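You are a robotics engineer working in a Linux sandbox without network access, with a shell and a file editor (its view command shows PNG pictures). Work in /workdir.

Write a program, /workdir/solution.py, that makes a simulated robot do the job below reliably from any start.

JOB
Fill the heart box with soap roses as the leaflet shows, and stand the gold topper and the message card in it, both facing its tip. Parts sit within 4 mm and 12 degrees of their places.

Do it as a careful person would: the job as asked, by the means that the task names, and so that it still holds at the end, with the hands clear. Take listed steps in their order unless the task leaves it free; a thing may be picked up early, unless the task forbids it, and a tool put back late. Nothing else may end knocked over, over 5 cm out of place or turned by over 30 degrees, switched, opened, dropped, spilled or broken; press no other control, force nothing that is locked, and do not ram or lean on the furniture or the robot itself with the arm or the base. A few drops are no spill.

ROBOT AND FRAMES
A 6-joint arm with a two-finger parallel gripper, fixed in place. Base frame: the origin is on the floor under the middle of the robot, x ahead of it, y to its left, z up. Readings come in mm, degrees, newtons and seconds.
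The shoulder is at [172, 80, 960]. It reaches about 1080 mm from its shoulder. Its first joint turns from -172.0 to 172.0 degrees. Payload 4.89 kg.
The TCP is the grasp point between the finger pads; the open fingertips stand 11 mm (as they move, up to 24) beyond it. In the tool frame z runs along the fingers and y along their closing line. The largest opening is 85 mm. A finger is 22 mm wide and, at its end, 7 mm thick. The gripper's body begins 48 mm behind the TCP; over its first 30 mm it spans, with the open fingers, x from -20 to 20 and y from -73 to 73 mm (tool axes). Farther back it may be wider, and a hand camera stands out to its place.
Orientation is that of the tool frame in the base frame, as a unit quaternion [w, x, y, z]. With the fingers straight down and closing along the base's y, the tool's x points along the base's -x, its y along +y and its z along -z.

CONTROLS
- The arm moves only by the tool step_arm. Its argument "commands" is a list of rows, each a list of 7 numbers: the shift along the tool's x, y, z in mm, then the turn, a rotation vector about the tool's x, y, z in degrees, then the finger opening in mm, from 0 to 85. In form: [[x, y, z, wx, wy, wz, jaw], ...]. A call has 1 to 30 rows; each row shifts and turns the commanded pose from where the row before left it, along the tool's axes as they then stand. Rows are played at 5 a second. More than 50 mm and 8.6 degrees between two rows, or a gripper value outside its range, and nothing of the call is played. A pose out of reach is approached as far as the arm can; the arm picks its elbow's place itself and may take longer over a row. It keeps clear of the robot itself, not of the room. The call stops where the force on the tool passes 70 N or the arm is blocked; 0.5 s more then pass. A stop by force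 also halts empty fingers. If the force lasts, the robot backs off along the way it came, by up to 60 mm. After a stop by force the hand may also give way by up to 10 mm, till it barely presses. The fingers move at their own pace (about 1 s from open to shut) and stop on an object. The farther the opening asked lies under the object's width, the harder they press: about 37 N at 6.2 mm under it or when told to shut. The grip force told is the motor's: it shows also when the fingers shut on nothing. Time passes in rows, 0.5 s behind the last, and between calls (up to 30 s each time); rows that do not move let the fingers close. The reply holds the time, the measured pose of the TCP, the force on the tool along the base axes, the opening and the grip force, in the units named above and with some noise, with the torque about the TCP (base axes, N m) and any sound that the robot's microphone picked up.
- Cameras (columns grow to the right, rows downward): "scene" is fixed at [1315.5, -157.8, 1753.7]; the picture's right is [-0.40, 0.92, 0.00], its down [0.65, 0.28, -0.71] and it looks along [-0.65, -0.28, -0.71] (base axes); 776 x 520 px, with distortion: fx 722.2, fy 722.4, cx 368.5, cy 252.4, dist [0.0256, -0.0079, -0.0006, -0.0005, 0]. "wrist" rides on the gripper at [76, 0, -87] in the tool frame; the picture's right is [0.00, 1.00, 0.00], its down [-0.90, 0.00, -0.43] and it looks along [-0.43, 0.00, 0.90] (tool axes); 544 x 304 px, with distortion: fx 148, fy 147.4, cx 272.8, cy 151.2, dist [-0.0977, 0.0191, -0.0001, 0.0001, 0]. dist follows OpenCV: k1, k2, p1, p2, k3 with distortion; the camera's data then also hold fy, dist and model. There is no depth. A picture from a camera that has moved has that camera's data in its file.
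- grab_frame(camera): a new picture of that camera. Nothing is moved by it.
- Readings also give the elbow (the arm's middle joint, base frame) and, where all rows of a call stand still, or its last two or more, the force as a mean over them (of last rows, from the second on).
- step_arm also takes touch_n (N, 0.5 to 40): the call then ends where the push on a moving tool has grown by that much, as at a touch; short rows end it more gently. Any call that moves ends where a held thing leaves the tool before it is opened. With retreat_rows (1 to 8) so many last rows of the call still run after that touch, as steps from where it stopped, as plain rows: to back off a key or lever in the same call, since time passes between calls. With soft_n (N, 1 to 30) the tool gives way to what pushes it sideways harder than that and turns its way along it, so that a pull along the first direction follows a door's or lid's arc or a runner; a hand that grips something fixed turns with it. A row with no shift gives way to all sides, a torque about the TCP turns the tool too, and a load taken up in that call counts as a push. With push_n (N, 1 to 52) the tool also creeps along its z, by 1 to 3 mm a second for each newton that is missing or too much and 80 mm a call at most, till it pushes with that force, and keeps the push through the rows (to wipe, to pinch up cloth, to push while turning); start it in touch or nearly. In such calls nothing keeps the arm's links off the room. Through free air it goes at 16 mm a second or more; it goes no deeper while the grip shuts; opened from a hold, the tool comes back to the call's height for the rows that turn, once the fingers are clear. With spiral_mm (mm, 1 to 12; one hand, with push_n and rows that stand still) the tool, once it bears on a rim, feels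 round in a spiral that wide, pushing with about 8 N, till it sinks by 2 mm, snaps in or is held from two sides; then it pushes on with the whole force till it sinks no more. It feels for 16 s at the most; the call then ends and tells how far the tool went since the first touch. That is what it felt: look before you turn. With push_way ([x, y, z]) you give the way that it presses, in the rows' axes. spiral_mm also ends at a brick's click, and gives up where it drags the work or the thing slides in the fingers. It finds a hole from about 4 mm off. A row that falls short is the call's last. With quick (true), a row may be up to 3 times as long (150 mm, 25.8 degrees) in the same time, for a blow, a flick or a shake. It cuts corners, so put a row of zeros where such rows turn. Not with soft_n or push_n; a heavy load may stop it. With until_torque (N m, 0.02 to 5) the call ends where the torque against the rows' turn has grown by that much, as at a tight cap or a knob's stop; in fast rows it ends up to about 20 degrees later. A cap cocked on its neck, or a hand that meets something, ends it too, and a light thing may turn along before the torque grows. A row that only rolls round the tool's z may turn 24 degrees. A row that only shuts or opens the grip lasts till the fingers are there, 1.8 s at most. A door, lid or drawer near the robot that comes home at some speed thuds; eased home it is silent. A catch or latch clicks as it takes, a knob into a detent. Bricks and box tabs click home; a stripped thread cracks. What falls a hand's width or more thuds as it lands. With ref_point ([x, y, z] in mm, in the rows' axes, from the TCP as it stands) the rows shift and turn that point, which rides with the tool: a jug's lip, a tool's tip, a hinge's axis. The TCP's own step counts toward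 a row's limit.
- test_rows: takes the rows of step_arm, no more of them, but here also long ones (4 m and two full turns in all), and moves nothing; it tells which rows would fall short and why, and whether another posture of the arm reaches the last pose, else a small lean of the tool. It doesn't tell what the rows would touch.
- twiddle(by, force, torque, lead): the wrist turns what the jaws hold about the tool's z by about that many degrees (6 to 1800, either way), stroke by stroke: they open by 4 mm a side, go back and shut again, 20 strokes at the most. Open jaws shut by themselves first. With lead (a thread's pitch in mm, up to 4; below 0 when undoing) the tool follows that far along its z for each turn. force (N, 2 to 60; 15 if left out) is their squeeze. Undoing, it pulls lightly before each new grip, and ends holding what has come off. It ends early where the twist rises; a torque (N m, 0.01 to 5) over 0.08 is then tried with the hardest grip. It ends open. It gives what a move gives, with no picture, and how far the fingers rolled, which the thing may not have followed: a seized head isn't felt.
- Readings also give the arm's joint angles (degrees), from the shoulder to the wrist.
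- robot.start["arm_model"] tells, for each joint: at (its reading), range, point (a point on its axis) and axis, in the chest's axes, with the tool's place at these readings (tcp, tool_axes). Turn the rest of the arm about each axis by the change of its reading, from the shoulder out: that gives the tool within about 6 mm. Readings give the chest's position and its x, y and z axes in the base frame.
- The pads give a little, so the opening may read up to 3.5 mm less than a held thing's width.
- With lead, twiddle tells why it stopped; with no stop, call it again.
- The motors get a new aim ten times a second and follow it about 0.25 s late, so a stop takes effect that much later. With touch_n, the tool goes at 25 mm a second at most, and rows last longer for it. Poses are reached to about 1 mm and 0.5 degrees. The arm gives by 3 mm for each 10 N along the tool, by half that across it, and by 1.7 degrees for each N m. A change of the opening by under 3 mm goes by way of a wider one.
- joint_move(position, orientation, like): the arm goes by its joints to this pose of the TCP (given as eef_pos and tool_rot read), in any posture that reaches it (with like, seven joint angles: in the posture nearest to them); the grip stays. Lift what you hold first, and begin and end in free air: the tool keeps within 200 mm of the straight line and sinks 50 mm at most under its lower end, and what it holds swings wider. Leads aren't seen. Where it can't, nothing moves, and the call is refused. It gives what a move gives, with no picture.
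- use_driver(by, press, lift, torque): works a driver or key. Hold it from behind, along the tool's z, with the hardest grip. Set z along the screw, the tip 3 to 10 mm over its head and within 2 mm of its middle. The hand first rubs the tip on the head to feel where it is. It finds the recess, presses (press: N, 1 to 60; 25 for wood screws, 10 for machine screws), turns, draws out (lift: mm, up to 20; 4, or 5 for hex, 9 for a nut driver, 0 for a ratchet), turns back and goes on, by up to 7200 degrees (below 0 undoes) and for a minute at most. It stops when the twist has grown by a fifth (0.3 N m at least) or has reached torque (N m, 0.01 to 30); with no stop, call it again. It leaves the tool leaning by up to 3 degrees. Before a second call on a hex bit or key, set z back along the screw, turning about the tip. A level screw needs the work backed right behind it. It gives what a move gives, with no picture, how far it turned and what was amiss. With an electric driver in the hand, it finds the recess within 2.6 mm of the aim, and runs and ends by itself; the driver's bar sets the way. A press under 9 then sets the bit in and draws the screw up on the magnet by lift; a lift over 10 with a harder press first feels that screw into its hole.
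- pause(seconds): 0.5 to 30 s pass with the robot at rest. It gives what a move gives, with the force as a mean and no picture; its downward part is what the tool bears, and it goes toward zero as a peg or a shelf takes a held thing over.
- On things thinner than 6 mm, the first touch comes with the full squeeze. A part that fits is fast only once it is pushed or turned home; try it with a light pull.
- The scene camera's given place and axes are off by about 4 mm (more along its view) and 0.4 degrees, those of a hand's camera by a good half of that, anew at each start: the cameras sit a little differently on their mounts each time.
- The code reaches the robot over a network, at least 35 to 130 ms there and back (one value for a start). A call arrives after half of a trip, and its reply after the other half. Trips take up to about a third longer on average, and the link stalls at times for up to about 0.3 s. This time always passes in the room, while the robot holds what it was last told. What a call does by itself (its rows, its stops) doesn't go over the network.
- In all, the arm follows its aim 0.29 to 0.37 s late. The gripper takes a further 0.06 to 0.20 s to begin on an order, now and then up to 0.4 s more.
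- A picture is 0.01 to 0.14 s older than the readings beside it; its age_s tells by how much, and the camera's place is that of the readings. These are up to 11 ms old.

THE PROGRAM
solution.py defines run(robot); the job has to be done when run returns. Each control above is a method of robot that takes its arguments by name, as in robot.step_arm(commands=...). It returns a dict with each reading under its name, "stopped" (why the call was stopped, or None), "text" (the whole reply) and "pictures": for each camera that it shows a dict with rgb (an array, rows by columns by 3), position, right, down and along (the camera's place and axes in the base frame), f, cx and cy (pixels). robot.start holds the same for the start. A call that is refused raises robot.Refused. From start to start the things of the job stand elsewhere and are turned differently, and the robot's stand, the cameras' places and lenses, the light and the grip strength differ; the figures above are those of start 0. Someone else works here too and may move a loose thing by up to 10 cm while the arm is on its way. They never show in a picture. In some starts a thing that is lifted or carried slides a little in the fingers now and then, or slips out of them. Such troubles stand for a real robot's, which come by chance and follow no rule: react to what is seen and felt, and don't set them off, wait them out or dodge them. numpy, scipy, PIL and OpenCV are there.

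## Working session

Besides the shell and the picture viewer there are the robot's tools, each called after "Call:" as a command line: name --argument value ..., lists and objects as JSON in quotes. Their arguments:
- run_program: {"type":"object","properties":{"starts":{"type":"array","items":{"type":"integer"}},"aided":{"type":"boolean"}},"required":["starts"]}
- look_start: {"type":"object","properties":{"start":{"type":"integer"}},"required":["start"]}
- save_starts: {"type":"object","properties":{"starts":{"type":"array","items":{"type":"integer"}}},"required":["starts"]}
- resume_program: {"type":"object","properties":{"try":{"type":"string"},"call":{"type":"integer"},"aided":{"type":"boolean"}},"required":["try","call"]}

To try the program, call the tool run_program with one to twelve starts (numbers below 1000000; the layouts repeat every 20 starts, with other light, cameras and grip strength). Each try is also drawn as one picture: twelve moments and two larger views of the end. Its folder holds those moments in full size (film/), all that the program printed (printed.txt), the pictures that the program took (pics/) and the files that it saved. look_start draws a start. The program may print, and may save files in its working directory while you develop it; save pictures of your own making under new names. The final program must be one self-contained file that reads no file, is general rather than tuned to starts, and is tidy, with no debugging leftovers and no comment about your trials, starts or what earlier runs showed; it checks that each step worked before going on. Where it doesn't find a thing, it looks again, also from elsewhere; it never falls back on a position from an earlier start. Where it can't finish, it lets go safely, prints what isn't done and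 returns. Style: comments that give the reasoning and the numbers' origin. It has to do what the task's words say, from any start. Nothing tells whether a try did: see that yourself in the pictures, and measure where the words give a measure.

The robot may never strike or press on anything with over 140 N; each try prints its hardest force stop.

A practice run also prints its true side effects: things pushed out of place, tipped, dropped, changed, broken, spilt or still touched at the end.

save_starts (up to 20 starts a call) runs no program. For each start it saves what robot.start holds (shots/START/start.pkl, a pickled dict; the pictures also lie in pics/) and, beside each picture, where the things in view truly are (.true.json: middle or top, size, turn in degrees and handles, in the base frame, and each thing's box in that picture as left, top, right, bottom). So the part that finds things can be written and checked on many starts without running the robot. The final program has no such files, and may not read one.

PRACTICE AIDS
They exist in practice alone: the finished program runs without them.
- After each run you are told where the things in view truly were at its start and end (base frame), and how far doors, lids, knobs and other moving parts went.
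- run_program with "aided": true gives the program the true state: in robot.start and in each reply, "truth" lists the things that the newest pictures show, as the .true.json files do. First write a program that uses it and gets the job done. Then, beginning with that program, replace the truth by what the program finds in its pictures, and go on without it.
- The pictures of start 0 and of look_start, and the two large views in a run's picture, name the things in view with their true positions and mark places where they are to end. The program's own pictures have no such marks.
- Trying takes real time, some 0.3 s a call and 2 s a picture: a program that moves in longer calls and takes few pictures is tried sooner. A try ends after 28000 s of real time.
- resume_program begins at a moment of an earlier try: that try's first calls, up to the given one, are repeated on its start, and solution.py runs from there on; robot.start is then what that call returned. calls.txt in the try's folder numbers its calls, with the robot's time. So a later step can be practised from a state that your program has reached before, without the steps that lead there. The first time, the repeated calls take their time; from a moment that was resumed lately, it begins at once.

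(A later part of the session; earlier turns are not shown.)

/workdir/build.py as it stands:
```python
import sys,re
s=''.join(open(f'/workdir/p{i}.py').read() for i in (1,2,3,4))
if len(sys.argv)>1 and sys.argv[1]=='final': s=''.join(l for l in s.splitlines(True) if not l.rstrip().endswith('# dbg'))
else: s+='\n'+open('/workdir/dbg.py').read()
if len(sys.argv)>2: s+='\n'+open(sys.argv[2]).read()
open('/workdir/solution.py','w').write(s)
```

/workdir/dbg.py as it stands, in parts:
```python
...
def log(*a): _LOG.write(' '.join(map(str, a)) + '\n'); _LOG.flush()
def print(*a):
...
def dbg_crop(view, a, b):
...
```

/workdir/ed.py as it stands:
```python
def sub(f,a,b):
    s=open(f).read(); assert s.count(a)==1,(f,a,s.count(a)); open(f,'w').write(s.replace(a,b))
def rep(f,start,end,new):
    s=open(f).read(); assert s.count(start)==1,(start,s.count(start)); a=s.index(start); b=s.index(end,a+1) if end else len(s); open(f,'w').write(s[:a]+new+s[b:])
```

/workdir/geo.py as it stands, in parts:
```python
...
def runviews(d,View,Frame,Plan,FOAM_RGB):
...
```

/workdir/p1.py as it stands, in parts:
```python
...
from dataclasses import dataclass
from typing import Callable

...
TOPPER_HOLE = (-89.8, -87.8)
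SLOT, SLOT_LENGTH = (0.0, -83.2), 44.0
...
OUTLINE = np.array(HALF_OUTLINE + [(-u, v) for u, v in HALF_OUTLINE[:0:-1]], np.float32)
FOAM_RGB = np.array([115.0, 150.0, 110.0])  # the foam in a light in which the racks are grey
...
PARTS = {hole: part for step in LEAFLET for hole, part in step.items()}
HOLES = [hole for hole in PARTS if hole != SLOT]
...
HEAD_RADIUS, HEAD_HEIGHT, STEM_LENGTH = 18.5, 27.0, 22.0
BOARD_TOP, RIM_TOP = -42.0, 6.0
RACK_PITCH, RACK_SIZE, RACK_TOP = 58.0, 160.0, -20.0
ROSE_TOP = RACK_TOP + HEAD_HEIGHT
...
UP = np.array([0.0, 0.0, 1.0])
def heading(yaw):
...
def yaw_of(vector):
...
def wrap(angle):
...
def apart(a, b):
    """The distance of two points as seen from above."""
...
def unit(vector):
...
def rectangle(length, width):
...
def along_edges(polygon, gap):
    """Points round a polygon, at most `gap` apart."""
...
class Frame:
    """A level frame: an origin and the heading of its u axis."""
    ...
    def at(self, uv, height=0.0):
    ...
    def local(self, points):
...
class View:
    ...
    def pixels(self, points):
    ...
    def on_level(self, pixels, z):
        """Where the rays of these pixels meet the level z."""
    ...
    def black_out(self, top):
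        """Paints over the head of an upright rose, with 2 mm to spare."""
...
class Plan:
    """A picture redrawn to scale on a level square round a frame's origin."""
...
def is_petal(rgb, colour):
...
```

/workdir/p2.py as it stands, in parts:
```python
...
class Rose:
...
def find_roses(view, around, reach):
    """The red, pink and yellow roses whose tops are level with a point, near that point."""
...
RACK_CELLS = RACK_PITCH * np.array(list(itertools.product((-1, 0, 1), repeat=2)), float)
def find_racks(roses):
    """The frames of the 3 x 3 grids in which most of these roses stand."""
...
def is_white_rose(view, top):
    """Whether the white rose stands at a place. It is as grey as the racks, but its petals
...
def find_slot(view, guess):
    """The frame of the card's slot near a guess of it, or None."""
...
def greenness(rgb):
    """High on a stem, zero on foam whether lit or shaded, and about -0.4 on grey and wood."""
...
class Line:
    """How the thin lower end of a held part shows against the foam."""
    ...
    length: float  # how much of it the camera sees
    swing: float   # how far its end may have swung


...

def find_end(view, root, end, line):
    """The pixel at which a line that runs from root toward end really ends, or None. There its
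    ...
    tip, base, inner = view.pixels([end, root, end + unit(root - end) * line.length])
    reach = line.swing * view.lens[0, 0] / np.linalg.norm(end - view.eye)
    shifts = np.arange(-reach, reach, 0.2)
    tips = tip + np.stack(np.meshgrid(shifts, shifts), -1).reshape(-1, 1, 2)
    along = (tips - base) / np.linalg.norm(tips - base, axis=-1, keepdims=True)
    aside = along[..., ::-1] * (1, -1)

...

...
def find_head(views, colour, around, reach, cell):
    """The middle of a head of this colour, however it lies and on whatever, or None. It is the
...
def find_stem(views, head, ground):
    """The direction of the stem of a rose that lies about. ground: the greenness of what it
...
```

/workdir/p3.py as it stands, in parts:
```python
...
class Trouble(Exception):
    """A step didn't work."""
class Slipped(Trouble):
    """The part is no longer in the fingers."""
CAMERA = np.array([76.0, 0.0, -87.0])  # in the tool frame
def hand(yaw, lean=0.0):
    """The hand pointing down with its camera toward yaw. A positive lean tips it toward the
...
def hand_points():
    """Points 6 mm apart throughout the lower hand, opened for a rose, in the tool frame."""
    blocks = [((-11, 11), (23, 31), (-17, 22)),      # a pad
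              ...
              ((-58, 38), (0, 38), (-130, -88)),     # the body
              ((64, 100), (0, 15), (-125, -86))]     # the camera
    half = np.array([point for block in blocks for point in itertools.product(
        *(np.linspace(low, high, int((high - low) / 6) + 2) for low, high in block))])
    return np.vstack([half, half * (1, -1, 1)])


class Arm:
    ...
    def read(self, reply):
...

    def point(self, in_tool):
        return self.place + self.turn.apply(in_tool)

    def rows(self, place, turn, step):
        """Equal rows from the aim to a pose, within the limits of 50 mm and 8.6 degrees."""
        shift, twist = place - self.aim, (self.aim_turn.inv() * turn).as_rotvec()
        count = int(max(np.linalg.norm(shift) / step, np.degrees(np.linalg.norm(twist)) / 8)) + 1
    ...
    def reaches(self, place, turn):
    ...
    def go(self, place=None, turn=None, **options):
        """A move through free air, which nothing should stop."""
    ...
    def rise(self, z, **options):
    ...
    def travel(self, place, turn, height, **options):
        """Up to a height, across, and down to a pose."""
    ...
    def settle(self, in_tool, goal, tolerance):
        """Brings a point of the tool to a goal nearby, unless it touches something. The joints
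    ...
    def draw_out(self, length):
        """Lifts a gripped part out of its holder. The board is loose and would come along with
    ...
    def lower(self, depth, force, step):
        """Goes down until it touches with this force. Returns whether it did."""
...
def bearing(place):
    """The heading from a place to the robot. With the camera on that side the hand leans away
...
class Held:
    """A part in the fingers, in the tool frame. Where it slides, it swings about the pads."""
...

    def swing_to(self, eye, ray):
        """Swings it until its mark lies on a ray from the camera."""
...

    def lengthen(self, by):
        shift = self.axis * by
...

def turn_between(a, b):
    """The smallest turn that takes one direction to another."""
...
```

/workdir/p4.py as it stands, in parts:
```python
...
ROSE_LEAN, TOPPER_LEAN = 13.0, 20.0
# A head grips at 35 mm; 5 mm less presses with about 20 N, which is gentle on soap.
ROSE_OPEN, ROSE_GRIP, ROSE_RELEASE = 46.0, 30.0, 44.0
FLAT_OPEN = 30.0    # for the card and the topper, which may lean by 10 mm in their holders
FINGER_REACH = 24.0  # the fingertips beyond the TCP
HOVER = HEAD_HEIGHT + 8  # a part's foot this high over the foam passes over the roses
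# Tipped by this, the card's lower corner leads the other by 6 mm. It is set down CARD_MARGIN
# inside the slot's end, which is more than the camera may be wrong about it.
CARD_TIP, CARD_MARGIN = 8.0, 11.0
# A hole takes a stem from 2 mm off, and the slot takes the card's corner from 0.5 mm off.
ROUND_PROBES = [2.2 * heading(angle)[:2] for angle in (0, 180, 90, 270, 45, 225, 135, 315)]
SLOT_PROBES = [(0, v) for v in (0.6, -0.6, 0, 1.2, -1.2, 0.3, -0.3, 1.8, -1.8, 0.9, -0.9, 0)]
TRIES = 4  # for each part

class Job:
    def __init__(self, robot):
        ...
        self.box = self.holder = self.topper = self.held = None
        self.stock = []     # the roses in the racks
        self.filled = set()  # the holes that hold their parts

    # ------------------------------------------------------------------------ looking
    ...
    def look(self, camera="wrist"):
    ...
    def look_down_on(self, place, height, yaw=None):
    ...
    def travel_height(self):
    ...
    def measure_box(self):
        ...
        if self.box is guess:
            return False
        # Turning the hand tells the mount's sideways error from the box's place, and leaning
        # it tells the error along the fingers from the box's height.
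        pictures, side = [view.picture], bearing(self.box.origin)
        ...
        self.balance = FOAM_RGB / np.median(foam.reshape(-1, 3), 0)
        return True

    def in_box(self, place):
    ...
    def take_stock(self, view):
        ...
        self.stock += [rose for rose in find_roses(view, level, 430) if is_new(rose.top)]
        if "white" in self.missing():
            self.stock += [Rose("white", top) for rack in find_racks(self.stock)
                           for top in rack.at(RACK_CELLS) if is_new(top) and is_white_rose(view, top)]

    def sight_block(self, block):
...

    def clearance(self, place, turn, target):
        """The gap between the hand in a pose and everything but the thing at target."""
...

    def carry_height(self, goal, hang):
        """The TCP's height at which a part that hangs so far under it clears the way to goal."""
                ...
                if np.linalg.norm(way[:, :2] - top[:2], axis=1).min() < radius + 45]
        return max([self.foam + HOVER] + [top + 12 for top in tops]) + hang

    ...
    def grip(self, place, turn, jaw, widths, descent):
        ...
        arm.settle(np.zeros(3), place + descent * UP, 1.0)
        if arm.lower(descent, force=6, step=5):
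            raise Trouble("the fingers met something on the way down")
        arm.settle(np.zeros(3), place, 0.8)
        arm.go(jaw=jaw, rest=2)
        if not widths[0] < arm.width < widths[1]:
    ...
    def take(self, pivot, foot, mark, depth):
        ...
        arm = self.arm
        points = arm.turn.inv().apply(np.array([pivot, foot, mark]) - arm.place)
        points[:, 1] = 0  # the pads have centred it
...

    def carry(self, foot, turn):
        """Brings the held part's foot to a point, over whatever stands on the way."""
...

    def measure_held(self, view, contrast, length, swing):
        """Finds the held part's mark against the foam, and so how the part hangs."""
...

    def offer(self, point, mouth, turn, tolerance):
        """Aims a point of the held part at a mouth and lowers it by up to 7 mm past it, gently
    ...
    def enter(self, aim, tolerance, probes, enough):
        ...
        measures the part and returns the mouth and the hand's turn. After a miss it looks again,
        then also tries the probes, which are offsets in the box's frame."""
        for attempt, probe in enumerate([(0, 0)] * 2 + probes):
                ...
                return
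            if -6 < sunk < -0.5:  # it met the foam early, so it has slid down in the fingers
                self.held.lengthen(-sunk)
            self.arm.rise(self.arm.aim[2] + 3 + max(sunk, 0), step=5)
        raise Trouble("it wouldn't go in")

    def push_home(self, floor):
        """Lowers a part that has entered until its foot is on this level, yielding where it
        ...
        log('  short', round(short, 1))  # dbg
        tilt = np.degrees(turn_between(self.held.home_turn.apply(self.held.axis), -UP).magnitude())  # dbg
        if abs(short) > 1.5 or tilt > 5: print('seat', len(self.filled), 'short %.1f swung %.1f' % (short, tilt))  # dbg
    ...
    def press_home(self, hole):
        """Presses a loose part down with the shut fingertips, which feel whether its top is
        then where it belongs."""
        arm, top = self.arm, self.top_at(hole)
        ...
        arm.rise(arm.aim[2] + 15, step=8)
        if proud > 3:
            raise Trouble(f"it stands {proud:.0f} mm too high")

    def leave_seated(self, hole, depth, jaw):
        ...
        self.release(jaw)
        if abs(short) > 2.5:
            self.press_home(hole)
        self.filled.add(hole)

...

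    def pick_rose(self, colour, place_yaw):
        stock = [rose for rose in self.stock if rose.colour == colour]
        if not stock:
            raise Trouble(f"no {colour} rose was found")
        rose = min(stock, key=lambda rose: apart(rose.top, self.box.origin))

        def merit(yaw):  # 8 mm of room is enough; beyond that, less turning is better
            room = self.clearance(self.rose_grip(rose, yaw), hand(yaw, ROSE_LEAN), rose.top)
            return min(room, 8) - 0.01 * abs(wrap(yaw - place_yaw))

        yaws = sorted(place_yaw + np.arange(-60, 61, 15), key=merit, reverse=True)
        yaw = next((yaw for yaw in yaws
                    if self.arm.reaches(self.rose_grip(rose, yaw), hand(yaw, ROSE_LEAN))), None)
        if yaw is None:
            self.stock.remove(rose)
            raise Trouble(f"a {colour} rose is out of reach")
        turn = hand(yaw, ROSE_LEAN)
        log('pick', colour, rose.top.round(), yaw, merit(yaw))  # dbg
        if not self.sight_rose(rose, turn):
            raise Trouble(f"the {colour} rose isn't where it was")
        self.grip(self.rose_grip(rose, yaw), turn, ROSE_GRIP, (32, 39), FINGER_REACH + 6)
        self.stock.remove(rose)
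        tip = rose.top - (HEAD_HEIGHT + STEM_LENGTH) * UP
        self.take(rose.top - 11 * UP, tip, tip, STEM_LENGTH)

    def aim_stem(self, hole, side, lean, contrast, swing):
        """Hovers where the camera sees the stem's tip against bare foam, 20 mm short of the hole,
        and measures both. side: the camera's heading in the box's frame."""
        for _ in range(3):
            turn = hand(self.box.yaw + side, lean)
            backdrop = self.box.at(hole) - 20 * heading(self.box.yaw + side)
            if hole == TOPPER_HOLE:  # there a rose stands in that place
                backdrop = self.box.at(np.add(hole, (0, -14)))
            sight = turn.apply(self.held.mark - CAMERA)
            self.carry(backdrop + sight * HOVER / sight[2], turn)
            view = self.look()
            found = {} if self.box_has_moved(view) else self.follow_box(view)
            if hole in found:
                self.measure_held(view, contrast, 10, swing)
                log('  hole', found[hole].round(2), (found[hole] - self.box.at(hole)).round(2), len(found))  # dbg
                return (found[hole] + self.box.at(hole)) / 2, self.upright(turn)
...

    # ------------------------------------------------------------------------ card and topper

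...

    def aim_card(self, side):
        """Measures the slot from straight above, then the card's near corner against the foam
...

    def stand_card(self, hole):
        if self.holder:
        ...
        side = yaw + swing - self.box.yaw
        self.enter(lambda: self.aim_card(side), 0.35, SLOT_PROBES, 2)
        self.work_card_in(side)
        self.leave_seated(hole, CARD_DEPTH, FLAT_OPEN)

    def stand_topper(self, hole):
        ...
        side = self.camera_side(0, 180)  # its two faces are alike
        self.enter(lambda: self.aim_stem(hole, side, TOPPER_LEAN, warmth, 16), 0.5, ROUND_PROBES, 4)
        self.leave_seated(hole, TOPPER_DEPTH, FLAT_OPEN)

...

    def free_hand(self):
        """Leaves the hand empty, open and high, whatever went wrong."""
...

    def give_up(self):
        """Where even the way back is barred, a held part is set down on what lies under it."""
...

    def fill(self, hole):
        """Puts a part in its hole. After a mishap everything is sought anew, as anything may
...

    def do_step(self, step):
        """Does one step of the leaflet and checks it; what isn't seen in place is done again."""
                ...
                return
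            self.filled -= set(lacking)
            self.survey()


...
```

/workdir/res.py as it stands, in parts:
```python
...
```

```bash
cd /workdir && cat > e5.py <<'E'
from ed import *
# ---- p2
rep('p2.py','    swing: float   #','def find_end(','''    swing: float   # how far its end may have swung along the pads
    roll: float    # and from one pad toward the other, which only a round head allows


STEM = Line(lambda rgb: greenness(rgb).clip(0), 10, 16, 16)
SPIKE = Line(warmth, 10, 18, 5)
EDGE = Line(paleness, 40, 24, 5)


''')
sub('p2.py','''    reach = line.swing * view.lens[0, 0] / np.linalg.norm(end - view.eye)
    shifts = np.arange(-reach, reach, 0.2)
    tips = tip + np.stack(np.meshgrid(shifts, shifts), -1).reshape(-1, 1, 2)
''','''    scale = view.lens[0, 0] / np.linalg.norm(end - view.eye)
    shifts = [np.arange(-reach * scale, reach * scale, 0.2) for reach in (line.roll, line.swing)]
    tips = tip + np.stack(np.meshgrid(*shifts), -1).reshape(-1, 1, 2)
''')
# ---- p3
sub('p3.py','''    """Points 6 mm apart throughout the lower hand, opened for a rose, in the tool frame."""''','''    """Points 6 to 12 mm apart throughout the hand, opened for a rose, in the tool frame."""''')
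sub('p3.py','''              ((64, 100), (0, 15), (-125, -86))]     # the camera
''','''              ((-50, 50), (0, 50), (-220, -130)),    # the wrist
              ((64, 100), (0, 15), (-125, -86))]     # the camera
''')
sub('p3.py','int((high - low) / 6) + 2)','min(int((high - low) / 6) + 2, 9))')
rep('p3.py','    def swing_to(','    def lengthen','''    def swing(self, start, end):
        """Swings it by the turn from one direction to another."""
        arms = np.array([self.foot, self.mark]) - self.pivot
        self.foot, self.mark = self.pivot + turn_between(start, end).apply(arms)

    def swing_to(self, eye, ray):
        """Swings it until its mark lies on a ray from the camera."""
        arm, to_pivot = self.mark - self.pivot, self.pivot - eye
        beyond = np.sqrt(max(arm @ arm - to_pivot @ to_pivot + (ray @ to_pivot) ** 2, 0))
        self.swing(arm, ray * (ray @ to_pivot + beyond) - to_pivot)

''')
sub('p3.py','''def turn_between(a, b):''','''def angle_between(a, b):
    return np.degrees(np.arccos(np.clip(unit(a) @ unit(b), -1, 1)))


def turn_between(a, b):''')
sub('p3.py','''    def point(self, in_tool):
        return self.place + self.turn.apply(in_tool)
''','''    def point(self, in_tool):
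        return self.place + self.turn.apply(in_tool)

    def in_tool(self, point):
        return self.turn.inv().apply(point - self.place)
''')
# ---- p4
P='p4.py'
sub(P,'''# A head grips at 35 mm; 5 mm less presses with about 20 N, which is gentle on soap.
ROSE_OPEN, ROSE_GRIP, ROSE_RELEASE = 46.0, 30.0, 44.0''','''ROSE_AXIS = hand(0, ROSE_LEAN).inv().apply(-UP)  # how a rose should hang in the tool frame
# The hand makes up for a part that hangs askew by up to this; the fingers have no room for more.
MOST_TILT = 16.0
# A head grips at 35 mm; 6 mm less presses with 15 to 37 N, which soap bears.
ROSE_OPEN, ROSE_GRIP, ROSE_RELEASE = 46.0, 29.0, 44.0''')
sub(P,'''leads the other by 6 mm.''','''leads the other by 7 mm.''')
sub(P,'CARD_TIP, CARD_MARGIN = 8.0, 11.0','CARD_TIP, CARD_MARGIN = 10.0, 12.0')
sub(P,'TRIES = 4  # for each part','TRIES = 8  # for each part')
sub(P,'''        self.stock = []     # the roses in the racks
        self.filled = set()  # the holes that hold their parts
''','''        self.racks = []
        self.stock = []      # the roses in the racks
        self.begun = set()   # the holes whose roses have left the stock
        self.filled = set()  # the holes that hold their parts
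''')
sub(P,'''        if "white" in self.missing():
            self.stock += [Rose("white", top) for rack in find_racks(self.stock)
                           for top in rack.at(RACK_CELLS) if is_new(top) and is_white_rose(view, top)]
''','''        self.racks = max(find_racks(self.stock), self.racks, key=len)
        if "white" in self.missing():
            self.stock += [Rose("white", top) for rack in self.racks for top in rack.at(RACK_CELLS)
                           if is_new(top) and is_white_rose(view, top)]

    def stock_has_moved(self, view):
        seen = find_roses(view, self.box.origin + ROSE_TOP * UP, 430)
        kept = [any(apart(rose.top, other.top) < 10 and rose.colour == other.colour
                    for other in seen) for rose in self.stock]
        return sum(kept) < 0.6 * len(kept)
''')
rep(P,'    def clearance(','    def carry_height','''    def edges(self):
        """The rim of the box and the edges of the racks, as rows of such cylinders."""
        things = [(top, 5) for top in self.box.at(along_edges(OUTLINE, 7), RIM_TOP)]
        inset = along_edges(rectangle(RACK_SIZE - 20, RACK_SIZE - 20), 10)
        return things + [(top, 10) for rack in self.racks for top in rack.at(inset, -HEAD_HEIGHT)]

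    def clearance(self, place, turn, things):
        """The gap between the hand in a pose and some cylinders, up to 10 mm."""
        points = place + turn.apply(self.hand_points)
        points, gap = points[np.argsort(points[:, 2])], 10.0
        for top, radius in things:
            low = points[:np.searchsorted(points[:, 2], top[2] + gap)]
            gap = np.maximum(apart(low.T, top) - radius, low[:, 2] - top[2]).min(initial=gap)
        return gap

''')
sub(P,'[top + 12 for top in tops]','[top + 18 for top in tops]')
sub(P,'''        if arm.lower(descent, force=6, step=5):
            raise Trouble("the fingers met something on the way down")
        arm.settle(np.zeros(3), place, 0.8)
''','''        if not arm.lower(descent, force=6, step=5):
            arm.settle(np.zeros(3), place, 0.8)
        elif arm.place[2] < place[2] + 4:  # the fingertips are on what the part lies on
            arm.rise(arm.aim[2] + 3, step=3)
        else:
            raise Trouble("the fingers met something on the way down")
''')
rep(P,'        points = arm.turn.inv().apply(np.array([pivot','    def carry(','''        points = arm.in_tool(np.array([pivot, foot, mark]))
        points[:, 1] -= points[0, 1]  # the pads have centred it
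        held = Held(*points, arm.width, arm.point(points[1]), arm.aim_turn, depth)
        arm.draw_out(depth + 2)
        self.held = held

    def check_grip(self):
        if self.arm.width < self.arm.jaw + 0.6:  # the thinnest part, the card, reads 1 mm
            raise Slipped("it slipped out of the fingers")

''')
rep(P,'    def measure_held(','    def offer(','''    def measure_held(self, view, line):
        """Finds the held part's mark against the foam, and so how the part hangs. Returns
        whether it showed."""
        arm, held = self.arm, self.held
        root = held.mark - (held.foot - held.pivot)
        pixel = find_end(view, arm.point(root), arm.point(held.mark), line)
        dbg_crop(view, view.pixels(arm.point(held.mark)), (0, 0) if pixel is None else pixel)  # dbg
        if pixel is None:
            return False
        eye, behind = arm.in_tool(np.array([view.eye, view.on_level(pixel, self.foam)[0]]))
        before = held.foot  # dbg
        held.swing_to(eye, unit(behind - eye))
        log('  foot moved', (held.foot - before).round(2))  # dbg
        return True

    def upright(self, turn):
        """The hand's turn, tipped so that a part that has swung is upright."""
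        tilt = turn_between(turn.apply(self.held.axis), -UP).as_rotvec()
        angle = np.degrees(np.linalg.norm(tilt))
        return turn if angle < 2 else Rotation.from_rotvec(tilt * min(1, MOST_TILT / angle)) * turn

''')
sub(P,'''        then also tries the probes, which are offsets in the box's frame."""''','''        then also tries the probes, which are offsets in the box's frame. Returns whether it
        went in."""''')
sub(P,'''                return
            if -6 < sunk''','''                return True
            if -14 < sunk''')
sub(P,'''        raise Trouble("it wouldn't go in")

    def push_home''','''        return False

    def push_home''')
sub(P,"tilt = np.degrees(turn_between(self.held.home_turn.apply(self.held.axis), -UP).magnitude())","tilt = angle_between(self.held.home_turn.apply(self.held.axis), -UP)")
sub(P,'''with the shut fingertips, which feel whether its top is
        then where it belongs."""''','''with the shut fingertips. Returns whether they feel its
        top where it belongs."""''')
sub(P,'''        if proud > 3:
            raise Trouble(f"it stands {proud:.0f} mm too high")
''','''        return abs(proud) < 3
''')
sub(P,'''        if abs(short) > 2.5:
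            self.press_home(hole)
        self.filled.add(hole)''','''        if abs(short) > 2.5 and not self.press_home(hole):
            raise Trouble("it isn't seated")
        self.filled.add(hole)''')
rep(P,'    def pick_rose(','    # ------------------------------------------------------------------------ card and topper','''    def pick_rose(self, colour, place_yaw):
        stock = [rose for rose in self.stock if rose.colour == colour]
        if not stock:
            raise Trouble(f"no {colour} rose was found")
        rose = min(stock, key=lambda rose: apart(rose.top, self.box.origin))
        self.stock.remove(rose)

        def merit(yaw):  # 8 mm of room is enough; beyond that, less turning is better
            room = self.clearance(self.rose_grip(rose, yaw), hand(yaw, ROSE_LEAN), self.obstacles())
            return min(room, 8) - 0.01 * abs(wrap(yaw - place_yaw))

        yaws = sorted(place_yaw + np.arange(-60, 61, 15), key=merit, reverse=True)
        yaw = next((yaw for yaw in yaws
                    if self.arm.reaches(self.rose_grip(rose, yaw), hand(yaw, ROSE_LEAN))), None)
        if yaw is None:
            raise Trouble(f"a {colour} rose is out of reach")
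        turn = hand(yaw, ROSE_LEAN)
        log('pick', colour, rose.top.round(), yaw, merit(yaw))  # dbg
        if not self.sight_rose(rose, turn):
            raise Trouble(f"the {colour} rose isn't where it was")
        self.grip(self.rose_grip(rose, yaw), turn, ROSE_GRIP, (32, 39), FINGER_REACH + 6)
        tip = rose.top - (HEAD_HEIGHT + STEM_LENGTH) * UP
        self.take(rose.top - 11 * UP, tip, tip, STEM_LENGTH)

    def aim_stem(self, hole, side, lean, line):
        """Hovers where the camera sees the stem's tip against bare foam, 20 mm short of the hole,
        and measures both. side: the camera's heading in the box's frame."""
        for _ in range(3):
            turn = hand(self.box.yaw + side, lean)
            backdrop = self.box.at(hole) - 20 * heading(self.box.yaw + side)
            if hole == TOPPER_HOLE:  # there a rose stands in that place
                backdrop = self.box.at(np.add(hole, (0, -14)))
            sight = turn.apply(self.held.mark - CAMERA)
            self.carry(backdrop + sight * HOVER / sight[2], turn)
            view = self.look()
            found = {} if self.box_has_moved(view) else self.follow_box(view)
            if hole in found:
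                # A rose can roll until its head hides the stem; the flat topper can't.
                if not self.measure_held(view, line) and hole != TOPPER_HOLE:
                    raise Trouble("it has turned in the fingers")
                log('  hole', found[hole].round(2), (found[hole] - self.box.at(hole)).round(2), len(found))  # dbg
                return (found[hole] + self.box.at(hole)) / 2, self.upright(turn)
            print('HOLE NOT SEEN', hole, len(found))  # dbg
            self.find_box_again()
        raise Trouble("its hole wasn't seen")

    def check_hang(self):
        if angle_between(self.held.axis, ROSE_AXIS) > MOST_TILT + 6:  # its hole allows 6 degrees
            raise Trouble("it hangs askew in the fingers")

    def plant_rose(self, hole):
        def aim():
            self.check_hang()
            mouth, turn = self.aim_stem(hole, side, ROSE_LEAN, STEM)
            self.check_hang()
            return mouth, turn

        # On a diagonal of the grid the fingers have room between the neighbouring heads.
        side = self.camera_side(45, 135, 225, 315)
        stray = self.find_stray(PARTS[hole]) if hole in self.begun else None
        self.begun.add(hole)
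        if stray:
            self.pick_stray(*stray)
        else:
            self.pick_rose(PARTS[hole], self.box.yaw + side)
        if not self.enter(aim, 0.6, ROUND_PROBES, 4):
            raise Trouble("it wouldn't go in")
        self.leave_seated(hole, STEM_LENGTH, ROSE_RELEASE)

    # ------------------------------------------------------------------------ stray roses

    def find_stray(self, colour):
        """Seeks a rose that is neither in the stock nor in its hole, first all over the board,
        then from close by. Returns the middle of its head and its stem's direction, or None."""
        standing = [rose.top for rose in self.stock] + [self.top_at(hole) for hole in self.filled]

        def seek(around, offsets, height, reach, cell):
            views = [self.look_down_on(Frame(around, yaw).at(offset), height, yaw)
                     for offset in offsets]
            for view, top in itertools.product(views, standing):
                view.black_out(top)
            return find_head(views, colour, around, reach, cell), views

        yaw = self.box.yaw + self.camera_side(90, -90)
        self.arm.go(jaw=85)
        head, _ = seek(self.box.origin, [(0, -200), (0, 0), (0, 200)], 340, 400, 3.0)
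        if head is not None:  # no view from the far side, where the leaflet stands
            head, views = seek(np.r_[head[:2], self.foam], [(0, 90), (0, 0), (0, -90), (90, 0)],
                               215, 50, 1.0)
        if head is None:
            return None
        return head, find_stem(views, head, 0.0 if self.in_box(head) else -0.3)

    def stray_grips(self, head, axis):
        """Poses in which to grip a rose that lies about, best first, with their merits. The best
        leave the hand 2 mm of room and hold the rose most nearly as if it stood."""
        things = [(top, radius) for top, radius in self.obstacles() + self.edges()
                  if apart(top, head) < 200]
        things += [(head + out * axis + 2 * UP, 3) for out in (22, 29, 36)]
        grips = []
        for side, lean in itertools.product(range(-160, 161, 10), (ROSE_LEAN, -5, -18, -30, -43)):
            if lean > -20 or abs(side) >= 100:  # a low wrist keeps to the robot's side
                turn = hand(bearing(head) + side, lean)
                # The pads close 3 mm above the head's middle, to keep their tips off the ground.
                place = head + 3 * UP - turn.apply([0, 0, 11])
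                askew = angle_between(turn.inv().apply(axis), ROSE_AXIS)
                room = min(self.clearance(place, turn, things), 2)
                grips.append((10 * room - askew - 0.01 * abs(side), place, turn))
        return sorted(grips, key=lambda grip: -grip[0])

    def pick_stray(self, head, axis):
        self.arm.go(jaw=ROSE_OPEN)
        for merit, place, turn in self.stray_grips(head, axis)[:12]:
            print('  stray grip', round(merit, 1), round(yaw_of(turn.apply([1, 0, 0]))), round(angle_between(turn.apply(UP), -UP)), 'askew', round(angle_between(turn.inv().apply(axis), ROSE_AXIS)))  # dbg
            try:
                self.arm.travel(place + 70 * UP, turn, self.travel_height())
            except Trouble:  # out of reach in this pose
                continue
            self.grip(place, turn, ROSE_GRIP, (30, 42), 40)
            tip = head + (HEAD_HEIGHT / 2 + STEM_LENGTH) * axis
            self.take(head, tip, tip, STEM_LENGTH)
            return
        raise Trouble("it lies out of reach")

    def lay_down(self):
        """Lays the held rose where it has most room, turned so that it is best gripped again."""
        things = self.obstacles() + self.edges()
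        spots = [*self.box.at(HOLES)]
        spots += [spot for rack in self.racks for spot in rack.at(RACK_CELLS / 2, -HEAD_HEIGHT)]
        spot = max(spots, key=lambda spot: min(apart(spot, top) - radius for top, radius in things))
        # A lying rose rests on its stem's tip, which points 23 degrees down, and on its head.
        head, stem_yaw = spot + 15 * UP, yaw_of(hand(0).apply(self.held.axis))

        def merit(yaw):
            axis = unit(heading(yaw + stem_yaw) - np.tan(np.radians(23)) * UP)
            room = self.clearance(head - hand(yaw).apply([0, 0, 11]), hand(yaw), things)
            return self.stray_grips(head, axis)[0][0] + 10 * min(room, 2)

        yaw = max(bearing(spot) + np.arange(-150, 151, 30), key=merit)
        print('lay down', spot.round(), round(yaw), round(yaw + stem_yaw))  # dbg
        hang = HEAD_HEIGHT + STEM_LENGTH
        place = spot + (hang + 15) * UP
        self.arm.travel(place, hand(yaw), self.carry_height(place, hang))
        self.arm.lower(hang + 15 - FINGER_REACH, force=3, step=3)
        self.release(ROSE_OPEN)

''')
rep(P,'    def aim_card(','    def stand_card(','''    def aim_card(self, side, trust):
        """Measures the slot from straight above, then the card's near corner against the foam
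        just beside the slot. Returns where that corner is to go, and the tipped hand's turn."""
        for _ in range(3):
            turn, guess = hand(self.box.yaw + side), Frame(self.box.at(SLOT), self.box.yaw)
            self.carry(guess.origin + HOVER * UP - turn.apply(CAMERA * (1, 0, 0)), turn)
            view = self.look()
            slot = None if self.box_has_moved(view) else find_slot(view, guess)
            if slot:
                self.box = Frame(self.box.origin + slot.origin - guess.origin, self.box.yaw)
                along = heading(slot.yaw + side)
                self.carry(slot.at((0, 5), HOVER) - 8 * along, turn)
                self.measure_held(self.look(), EDGE)
                # Seen edge on, the card is under a pixel wide and its far end can fade from the
                # picture. That looks like a swing away from the camera, so only part is trusted.
                axis = self.held.axis
                self.held.swing(axis, axis * (trust if axis[0] < 0 else 1, 1, 1))
                return (slot.origin + (SLOT_LENGTH / 2 - CARD_MARGIN) * along,
                        self.upright(turn) * Rotation.from_euler("y", -CARD_TIP, degrees=True))
            print('SLOT NOT SEEN')  # dbg
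            self.find_box_again()
        raise Trouble("its slot wasn't seen")

    def work_card_in(self, side):
        """With one corner in the slot, the card's lower edge rests on the slot's far end. It is
        stepped along until the other corner drops in too, and then stood upright. Returns
        whether that corner dropped."""
        arm, held, yaw = self.arm, self.held, self.box.yaw + side
        for count in range(16):
            before = arm.place[2]
            # The slot is 2 mm longer than the card, so a step of 1.5 mm can't pass the place.
            arm.go(arm.aim + 1.5 * heading(yaw))
            arm.lower(4, force=4, step=1.5)
            log('  card at', self.box.local(arm.point(held.mark)), round(arm.point(held.mark)[2] - self.foam, 1))  # dbg
            if before - arm.place[2] > 1.5:  # riding on its edge, it sinks by 0.3 mm a step
                # It now passes through the slot's middle, which tells exactly how it hangs.
                was = held.foot  # dbg
                held.swing(held.axis, arm.in_tool(self.box.at(SLOT)) - held.pivot)
                print('  card in after', count, held.foot - was)  # dbg
                turn = self.upright(hand(yaw))
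                foot = arm.aim + arm.aim_turn.apply(held.foot)
                arm.go(foot - turn.apply(held.foot), turn, step=3)
                return True
        return False

''')
sub(P,'''        self.enter(lambda: self.aim_card(side), 0.35, SLOT_PROBES, 2)
        self.work_card_in(side)
''','''        if not any(self.enter(partial(self.aim_card, side, trust), 0.35, SLOT_PROBES, 3)
                   and self.work_card_in(side) for trust in (0.5, 0.0, 1.0)):
            raise Trouble("it wouldn't go in")
''')
sub(P,'''        self.enter(lambda: self.aim_stem(hole, side, TOPPER_LEAN, warmth, 16), 0.5, ROUND_PROBES, 4)
''','''        aim = partial(self.aim_stem, hole, side, TOPPER_LEAN, SPIKE)
        if not self.enter(aim, 0.5, ROUND_PROBES, 4):
            raise Trouble("it wouldn't go in")
''')
sub('p1.py','from typing','from functools import partial\nfrom typing')
rep(P,'    def free_hand(','    def give_up(','''    def free_hand(self, part):
        """Leaves the hand empty, open and high, whatever went wrong."""
        arm = self.arm
        if self.held:
            with suppress(Slipped):
                self.put_back() if part in ("card", "topper") else self.lay_down()
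        self.held = None
        arm.go(jaw=max(arm.width + 10, FLAT_OPEN) if arm.jaw < arm.width - 0.5 else None)
        arm.rise(self.travel_height(), step=12)

''')
rep(P,'    def fill(','    def do_step(','''    def take_bearings(self, hole):
        """Looks round after a mishap: anything may have moved, and a part that slipped may have
        dropped into its hole."""
        view = self.find_box_again()
        if self.stands(hole, view) and self.press_home(hole):
            self.filled.add(hole)
        if hole not in self.begun or self.stock_has_moved(view):
            self.survey()

    def fill(self, hole):
        """Puts a part in its hole, or gives up after several tries."""
        part = PARTS[hole]
        place = {"card": self.stand_card, "topper": self.stand_topper}.get(part, self.plant_rose)
        for attempt in range(TRIES):
            try:
                if attempt:
                    self.take_bearings(hole)
                if hole not in self.filled:
                    place(hole)
                return
            except Trouble as why:
                print(f"{describe(hole)}: {why}")
                print('TROUBLE at', self.arm.place, self.held and self.held.home); self.look(); self.look('scene')  # dbg
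                if isinstance(why, Slipped):
                    self.held = None
                self.free_hand(part)

''')
sub(P,'''            self.filled -= set(lacking)
            self.survey()
''','''            self.filled -= set(lacking)
''')
E
python3 e5.py && python3 build.py && python3 -c "import solution"; grep -h "w [0-9]\.[0-9] " runs/017_start5[012]/log.txt | awk '{for(i=1;i<=NF;i++) if($i=="w") print $(i+1)}' | sort | uniq -c
```

```text
     53 1.4
     27 1.7
     24 2.6
     10 2.9
```

```bash
cd /workdir && cat > probe.py <<'E'
_carry=Job.carry; _DONE=set()
def carry(self, foot, turn):
    n=len(self.filled)
    if n in DROPS and n not in _DONE:
        _DONE.add(n)
        place = foot - turn.apply(self.held.foot); h=self.carry_height(place, place[2]-foot[2])
        self.arm.rise(h); p=self.arm.aim+(place-self.arm.aim)*DROPS[n]; p[2]=h
        self.arm.go(p); self.arm.go(jaw=46,rest=3); self.arm.go(jaw=29,rest=2)
        print('DROP',n,p.round()); raise Slipped('test')
    _carry(self, foot, turn)
Job.carry=carry
_find=Job.find_stray
def find_stray(self,colour):
    r=_find(self,colour); t=self.robot.pause(seconds=.5).get('truth') or []
    if r and t:
        x=min(t,key=lambda x:np.linalg.norm(np.array(x['centre'])-r[0])); c=np.array(x['centre'])
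        print('STRAY',colour,r[0].round(),r[1].round(2),'truth',x['name'][:4],c,x.get('tilt'),'c-est',(c-r[0]-11*r[1]).round(1))
    else: print('STRAY',r)
    return r
Job.find_stray=find_stray
def run(robot):
    job=Job(robot); job.find_box(); job.survey()
    for hole in list(PARTS)[:N]: job.fill(hole)
    print(len(job.filled))
DROPS={0:0.12,1:0.9,2:0.42}; N=3
E
python3 build.py dev probe.py
```

```text
(no output)
```

Call:
run_program --starts '[3]' --aided true

```text
start 3: the program ran to its end; ended at 474 s after 432 calls; force stops 0; side effects: none; picture: runs/018_start3/film.png
truly, at the start (base frame, mm): red soap rose middle [700.0, -580.0, 776.0], turned 180.0 degrees; red soap rose middle [816.0, -580.0, 776.0], turned 180.0 degrees; red soap rose middle [758.0, -522.0, 776.0], turned 180.0 degrees; pink soap rose middle [758.0, -580.0, 776.0], turned 180.0 degrees; red soap rose middle [700.0, -464.0, 776.0], turned 180.0 degrees; pink soap rose middle [816.0, -522.0, 776.0], turned 180.0 degrees; red soap rose middle [816.0, -464.0, 776.0], turned 180.0 degrees; red soap rose middle [262.0, -580.0, 776.0], turned 180.0 degrees; pink soap rose middle [320.0, -580.0, 776.0], turned 180.0 degrees; white soap rose middle [700.0, -522.0, 776.0], turned 180.0 degrees; pink soap rose middle [262.0, -522.0, 776.0], turned 180.0 degrees; red soap rose middle [204.0, -580.0, 776.0], turned 180.0 degrees; red soap rose middle [204.0, -522.0, 776.0], turned 180.0 degrees; pink soap rose middle [262.0, -464.0, 776.0], turned 180.0 degrees; red soap rose middle [320.0, -464.0, 776.0], turned 180.0 degrees; red soap rose middle [204.0, -464.0, 776.0], turned 180.0 degrees
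truly, at the end (base frame, mm): red soap rose middle [700.0, -580.0, 776.0], turned 180.0 degrees; red soap rose middle [816.0, -580.0, 776.0], turned 180.0 degrees; red soap rose middle [758.0, -522.0, 776.0], turned 180.0 degrees; pink soap rose middle [758.0, -580.0, 776.0], turned 180.0 degrees; red soap rose middle [700.0, -464.0, 776.0], turned 180.0 degrees; pink soap rose middle [816.0, -522.0, 776.0], turned 180.0 degrees; red soap rose middle [816.0, -464.0, 776.0], turned 180.0 degrees; pink soap rose middle [554.0, -532.0, 796.0], turned 180.0 degrees; white soap rose middle [635.0, -445.0, 772.0], turned 163.0 degrees; pink soap rose middle [262.0, -522.0, 776.0], turned 180.0 degrees; red soap rose middle [204.0, -580.0, 776.0], turned 180.0 degrees; red soap rose middle [204.0, -522.0, 776.0], turned 180.0 degrees; pink soap rose middle [554.0, -484.0, 796.0], turned -30.0 degrees; red soap rose middle [320.0, -464.0, 776.0], turned 180.0 degrees; red soap rose middle [204.0, -464.0, 776.0], turned 180.0 degrees; gold heart topper middle [735.0, -380.0, 802.0], turned 180.0 degrees
DROP 0 [ 675. -514.  878.]
the white rose +0 mm across and +0 mm toward the tip: test
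TROUBLE at [ 676.5 -512.3  878. ] [ 700.33 -521.29  752.45]
STRAY None
the white rose +0 mm across and +0 mm toward the tip: no white rose was found
TROUBLE at [ 386.7 -645.6  911.9] None
STRAY None
the white rose +0 mm across and +0 mm toward the tip: no white rose was found
TROUBLE at [ 387.4 -648.4  912.6] None
STRAY None
the white rose +0 mm across and +0 mm toward the tip: no white rose was found
TROUBLE at [ 383.8 -648.2  908.5] None
STRAY white [ 337. -727.  824.] [-0.89 -0.19  0.42] truth pink [ 320. -580.  776.] 0 c-est [ -6.9 148.7 -53.1]
the white rose +0 mm across and +0 mm toward the tip: the fingers met something on the way down
TROUBLE at [ 342.8 -724.2  871.3] None
STRAY None
the white rose +0 mm across and +0 mm toward the tip: no white rose was found
TROUBLE at [ 386.1 -660.7  911.6] None
STRAY white [ 334. -745.  824.] [ 0.98 -0.1   0.16] truth pink [ 320. -580.  776.] 0 c-est [-24.4 166.1 -50.2]
the white rose +0 mm across and +0 mm toward the tip: the fingers met something on the way down
TROUBLE at [ 327.  -744.8  874.5] None
STRAY None
the white rose +0 mm across and +0 mm toward the tip: no white rose was found
TROUBLE at [ 387.  -679.6  909.7] None
DROP 1 [ 520. -476.  889.]
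the pink rose +47 mm across and +0 mm toward the tip: test
TROUBLE at [ 520.4 -475.4  888.2] [ 262.43 -462.52  752.45]
STRAY pink [ 488. -464.  808.] [ 0.92 -0.3  -0.26] truth pink [ 501. -468.  805.] 66 c-est [ 2.8 -1.  -0.6]
enter 1 try 1
seat 1 short 0.3 swung 68.6
2
```

```bash
cd /workdir && python3 res.py 018 'head|stem|stray grip' | head -30; ls runs/018_start3/pics | grep png | sed -n 10,26p | tr '\n' ' '; python3 - <<'E'
import cv2,glob,numpy as np
F=sorted(glob.glob('/workdir/runs/018_start3/pics/*wrist.png'))
i=[k for k,f in enumerate(F) if f.replace('wrist','scene').replace(f[-13:-10],'%03d'%(int(f[-13:-10])+1)) in glob.glob('/workdir/runs/018_start3/pics/*scene.png')][0]
ims=[cv2.imread(f) for f in F[i+2:i+6]]; print(F[i+2:i+6])
cv2.imwrite('/workdir/v/s.png',cv2.resize(np.vstack([np.hstack(ims[:2]),np.hstack(ims[2:])]),None,fx=1.4,fy=1.4,interpolation=cv2.INTER_CUBIC))
E
```

```text
start3   head white 0.52 [ 386.52 -676.71  774.45]
start3   head white 0.5 None
start3   head white 0.53 [ 386.44 -676.79  774.45]
start3   head white 0.5 None
start3   head white 0.54 [ 386.53 -676.92  774.45]
start3   head white 0.5 None
start3   head white 0.54 [ 386.67 -676.65  774.45]
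start3   head white 0.5 [ 336.67 -726.65  824.45]
start3   stem 0.057 -168 115
start3   stray grip -40.7 -158 43 askew 60
start3   head white 0.52 [ 386.48 -691.75  774.45]
start3   head white 0.5 None
start3   head white 0.53 [ 383.62 -694.97  768.45]
start3   head white 0.51 [ 333.62 -744.97  824.45]
start3   stem 0.075 -6 99
start3   stray grip -24.2 -9 43 askew 43
start3   head white 0.53 [ 383.81 -709.84  768.45]
start3   head white 0.5 None
start3   head pink 0.7 [ 487.05 -463.76  810.45]
start3   head pink 0.73 [ 488.05 -463.76  808.45]
start3   stem 0.207 -18 75
start3   stray grip -0.5 -20 43 askew 19
029_wrist.png 033_wrist.png 047_wrist.png 048_scene.png 054_wrist.png 060_wrist.png 063_wrist.png 067_wrist.png 071_wrist.png 077_wrist.png 083_wrist.png 089_wrist.png 091_wrist.png 092_scene.png 097_wrist.png 103_wrist.png 106_wrist.png ['/workdir/runs/018_start3/pics/060_wrist.png', '/workdir/runs/018_start3/pics/063_wrist.png', '/workdir/runs/018_start3/pics/067_wrist.png', '/workdir/runs/018_start3/pics/071_wrist.png']
```

View /workdir/v/s.png

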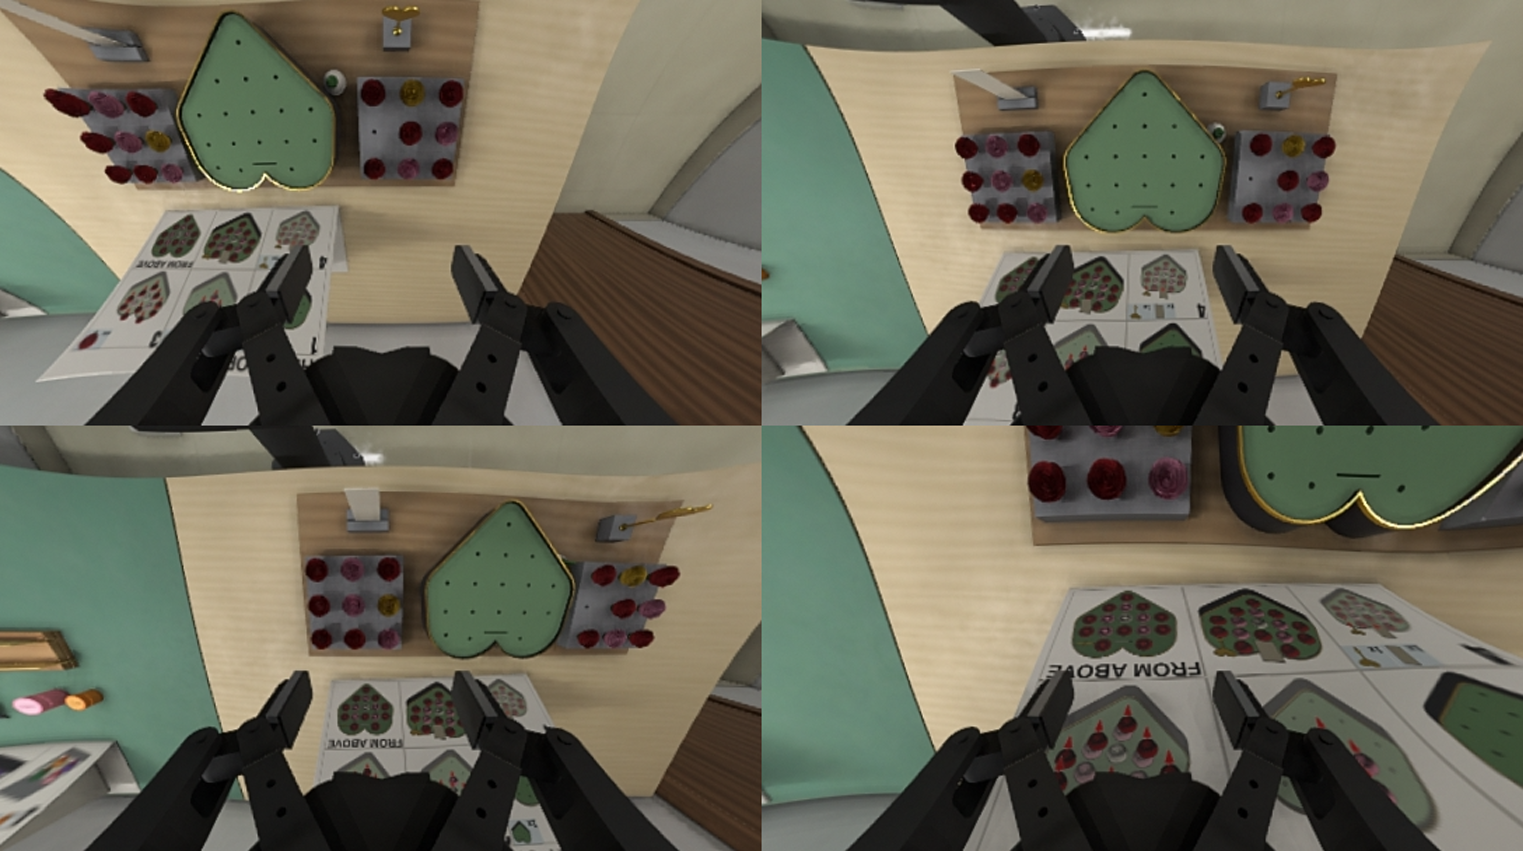

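```bash
cd /workdir && python3 build.py && cat > w1.py <<'E'
from geo import *
exec(''.join(open(f'p{i}.py').read() for i in (1,2,3)))
V,box,F=runviews('runs/018_start3',View,Frame,Plan,FOAM_RGB)
ims=[]
for v,f in zip(V,F):
    if f[-13:-10] in ('060','063','067'):
        p=Plan(v,Frame(np.array([660,-460,760.]),0),60,0.5); rgb=p.rgb
        r,g,b=np.moveaxis(rgb,-1,0)
        ims.append(np.vstack([np.clip(rgb[...,::-1],0,255),np.repeat(is_petal(rgb,'white')[...,None]*255.,3,-1)]))
        c=np.array([635,-445,760.]); q=Plan(v,Frame(c,0),20,4).rgb
        print(q[5].round().tolist()); print('rack',np.median(Plan(v,Frame(np.array([729,-493,774.]),0),8,2).rgb.reshape(-1,3),0),np.median(Plan(v,Frame(np.array([291,-551,774.]),0),8,2).rgb.reshape(-1,3),0))
cv2.imwrite('v/s.png',np.hstack(ims))
E
python3 w1.py
```

```text
[[50.0, 43.0, 31.0], [57.0, 53.0, 46.0], [40.0, 46.0, 35.0], [28.0, 49.0, 22.0], [44.0, 69.0, 36.0], [46.0, 72.0, 39.0], [42.0, 65.0, 35.0], [124.0, 127.0, 110.0], [160.0, 155.0, 144.0], [143.0, 139.0, 128.0], [110.0, 101.0, 86.0]]
rack [112.707794 113.20605  112.48342 ] [118.36718  117.07991  115.431786]
[[83.0, 100.0, 71.0], [65.0, 68.0, 38.0], [111.0, 105.0, 73.0], [86.0, 83.0, 58.0], [19.0, 25.0, 9.0], [38.0, 56.0, 35.0], [38.0, 60.0, 36.0], [24.0, 43.0, 20.0], [67.0, 78.0, 59.0], [108.0, 107.0, 92.0], [71.0, 62.0, 46.0]]
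rack [110.89934  110.387695 110.49122 ] [113.51411 113.25691 111.68599]
[[103.0, 133.0, 99.0], [98.0, 128.0, 96.0], [93.0, 122.0, 90.0], [87.0, 114.0, 83.0], [90.0, 115.0, 85.0], [91.0, 113.0, 86.0], [35.0, 43.0, 23.0], [56.0, 46.0, 12.0], [218.0, 201.0, 133.0], [131.0, 119.0, 61.0], [37.0, 38.0, 6.0]]
rack [103.322815 104.414474 103.50473 ] [110.78006 110.17941 110.35078][ WARN:0@3.157] global loadsave.cpp:1063 imwrite_ Unsupported depth image for selected encoder is fallbacked to CV_8U.
```

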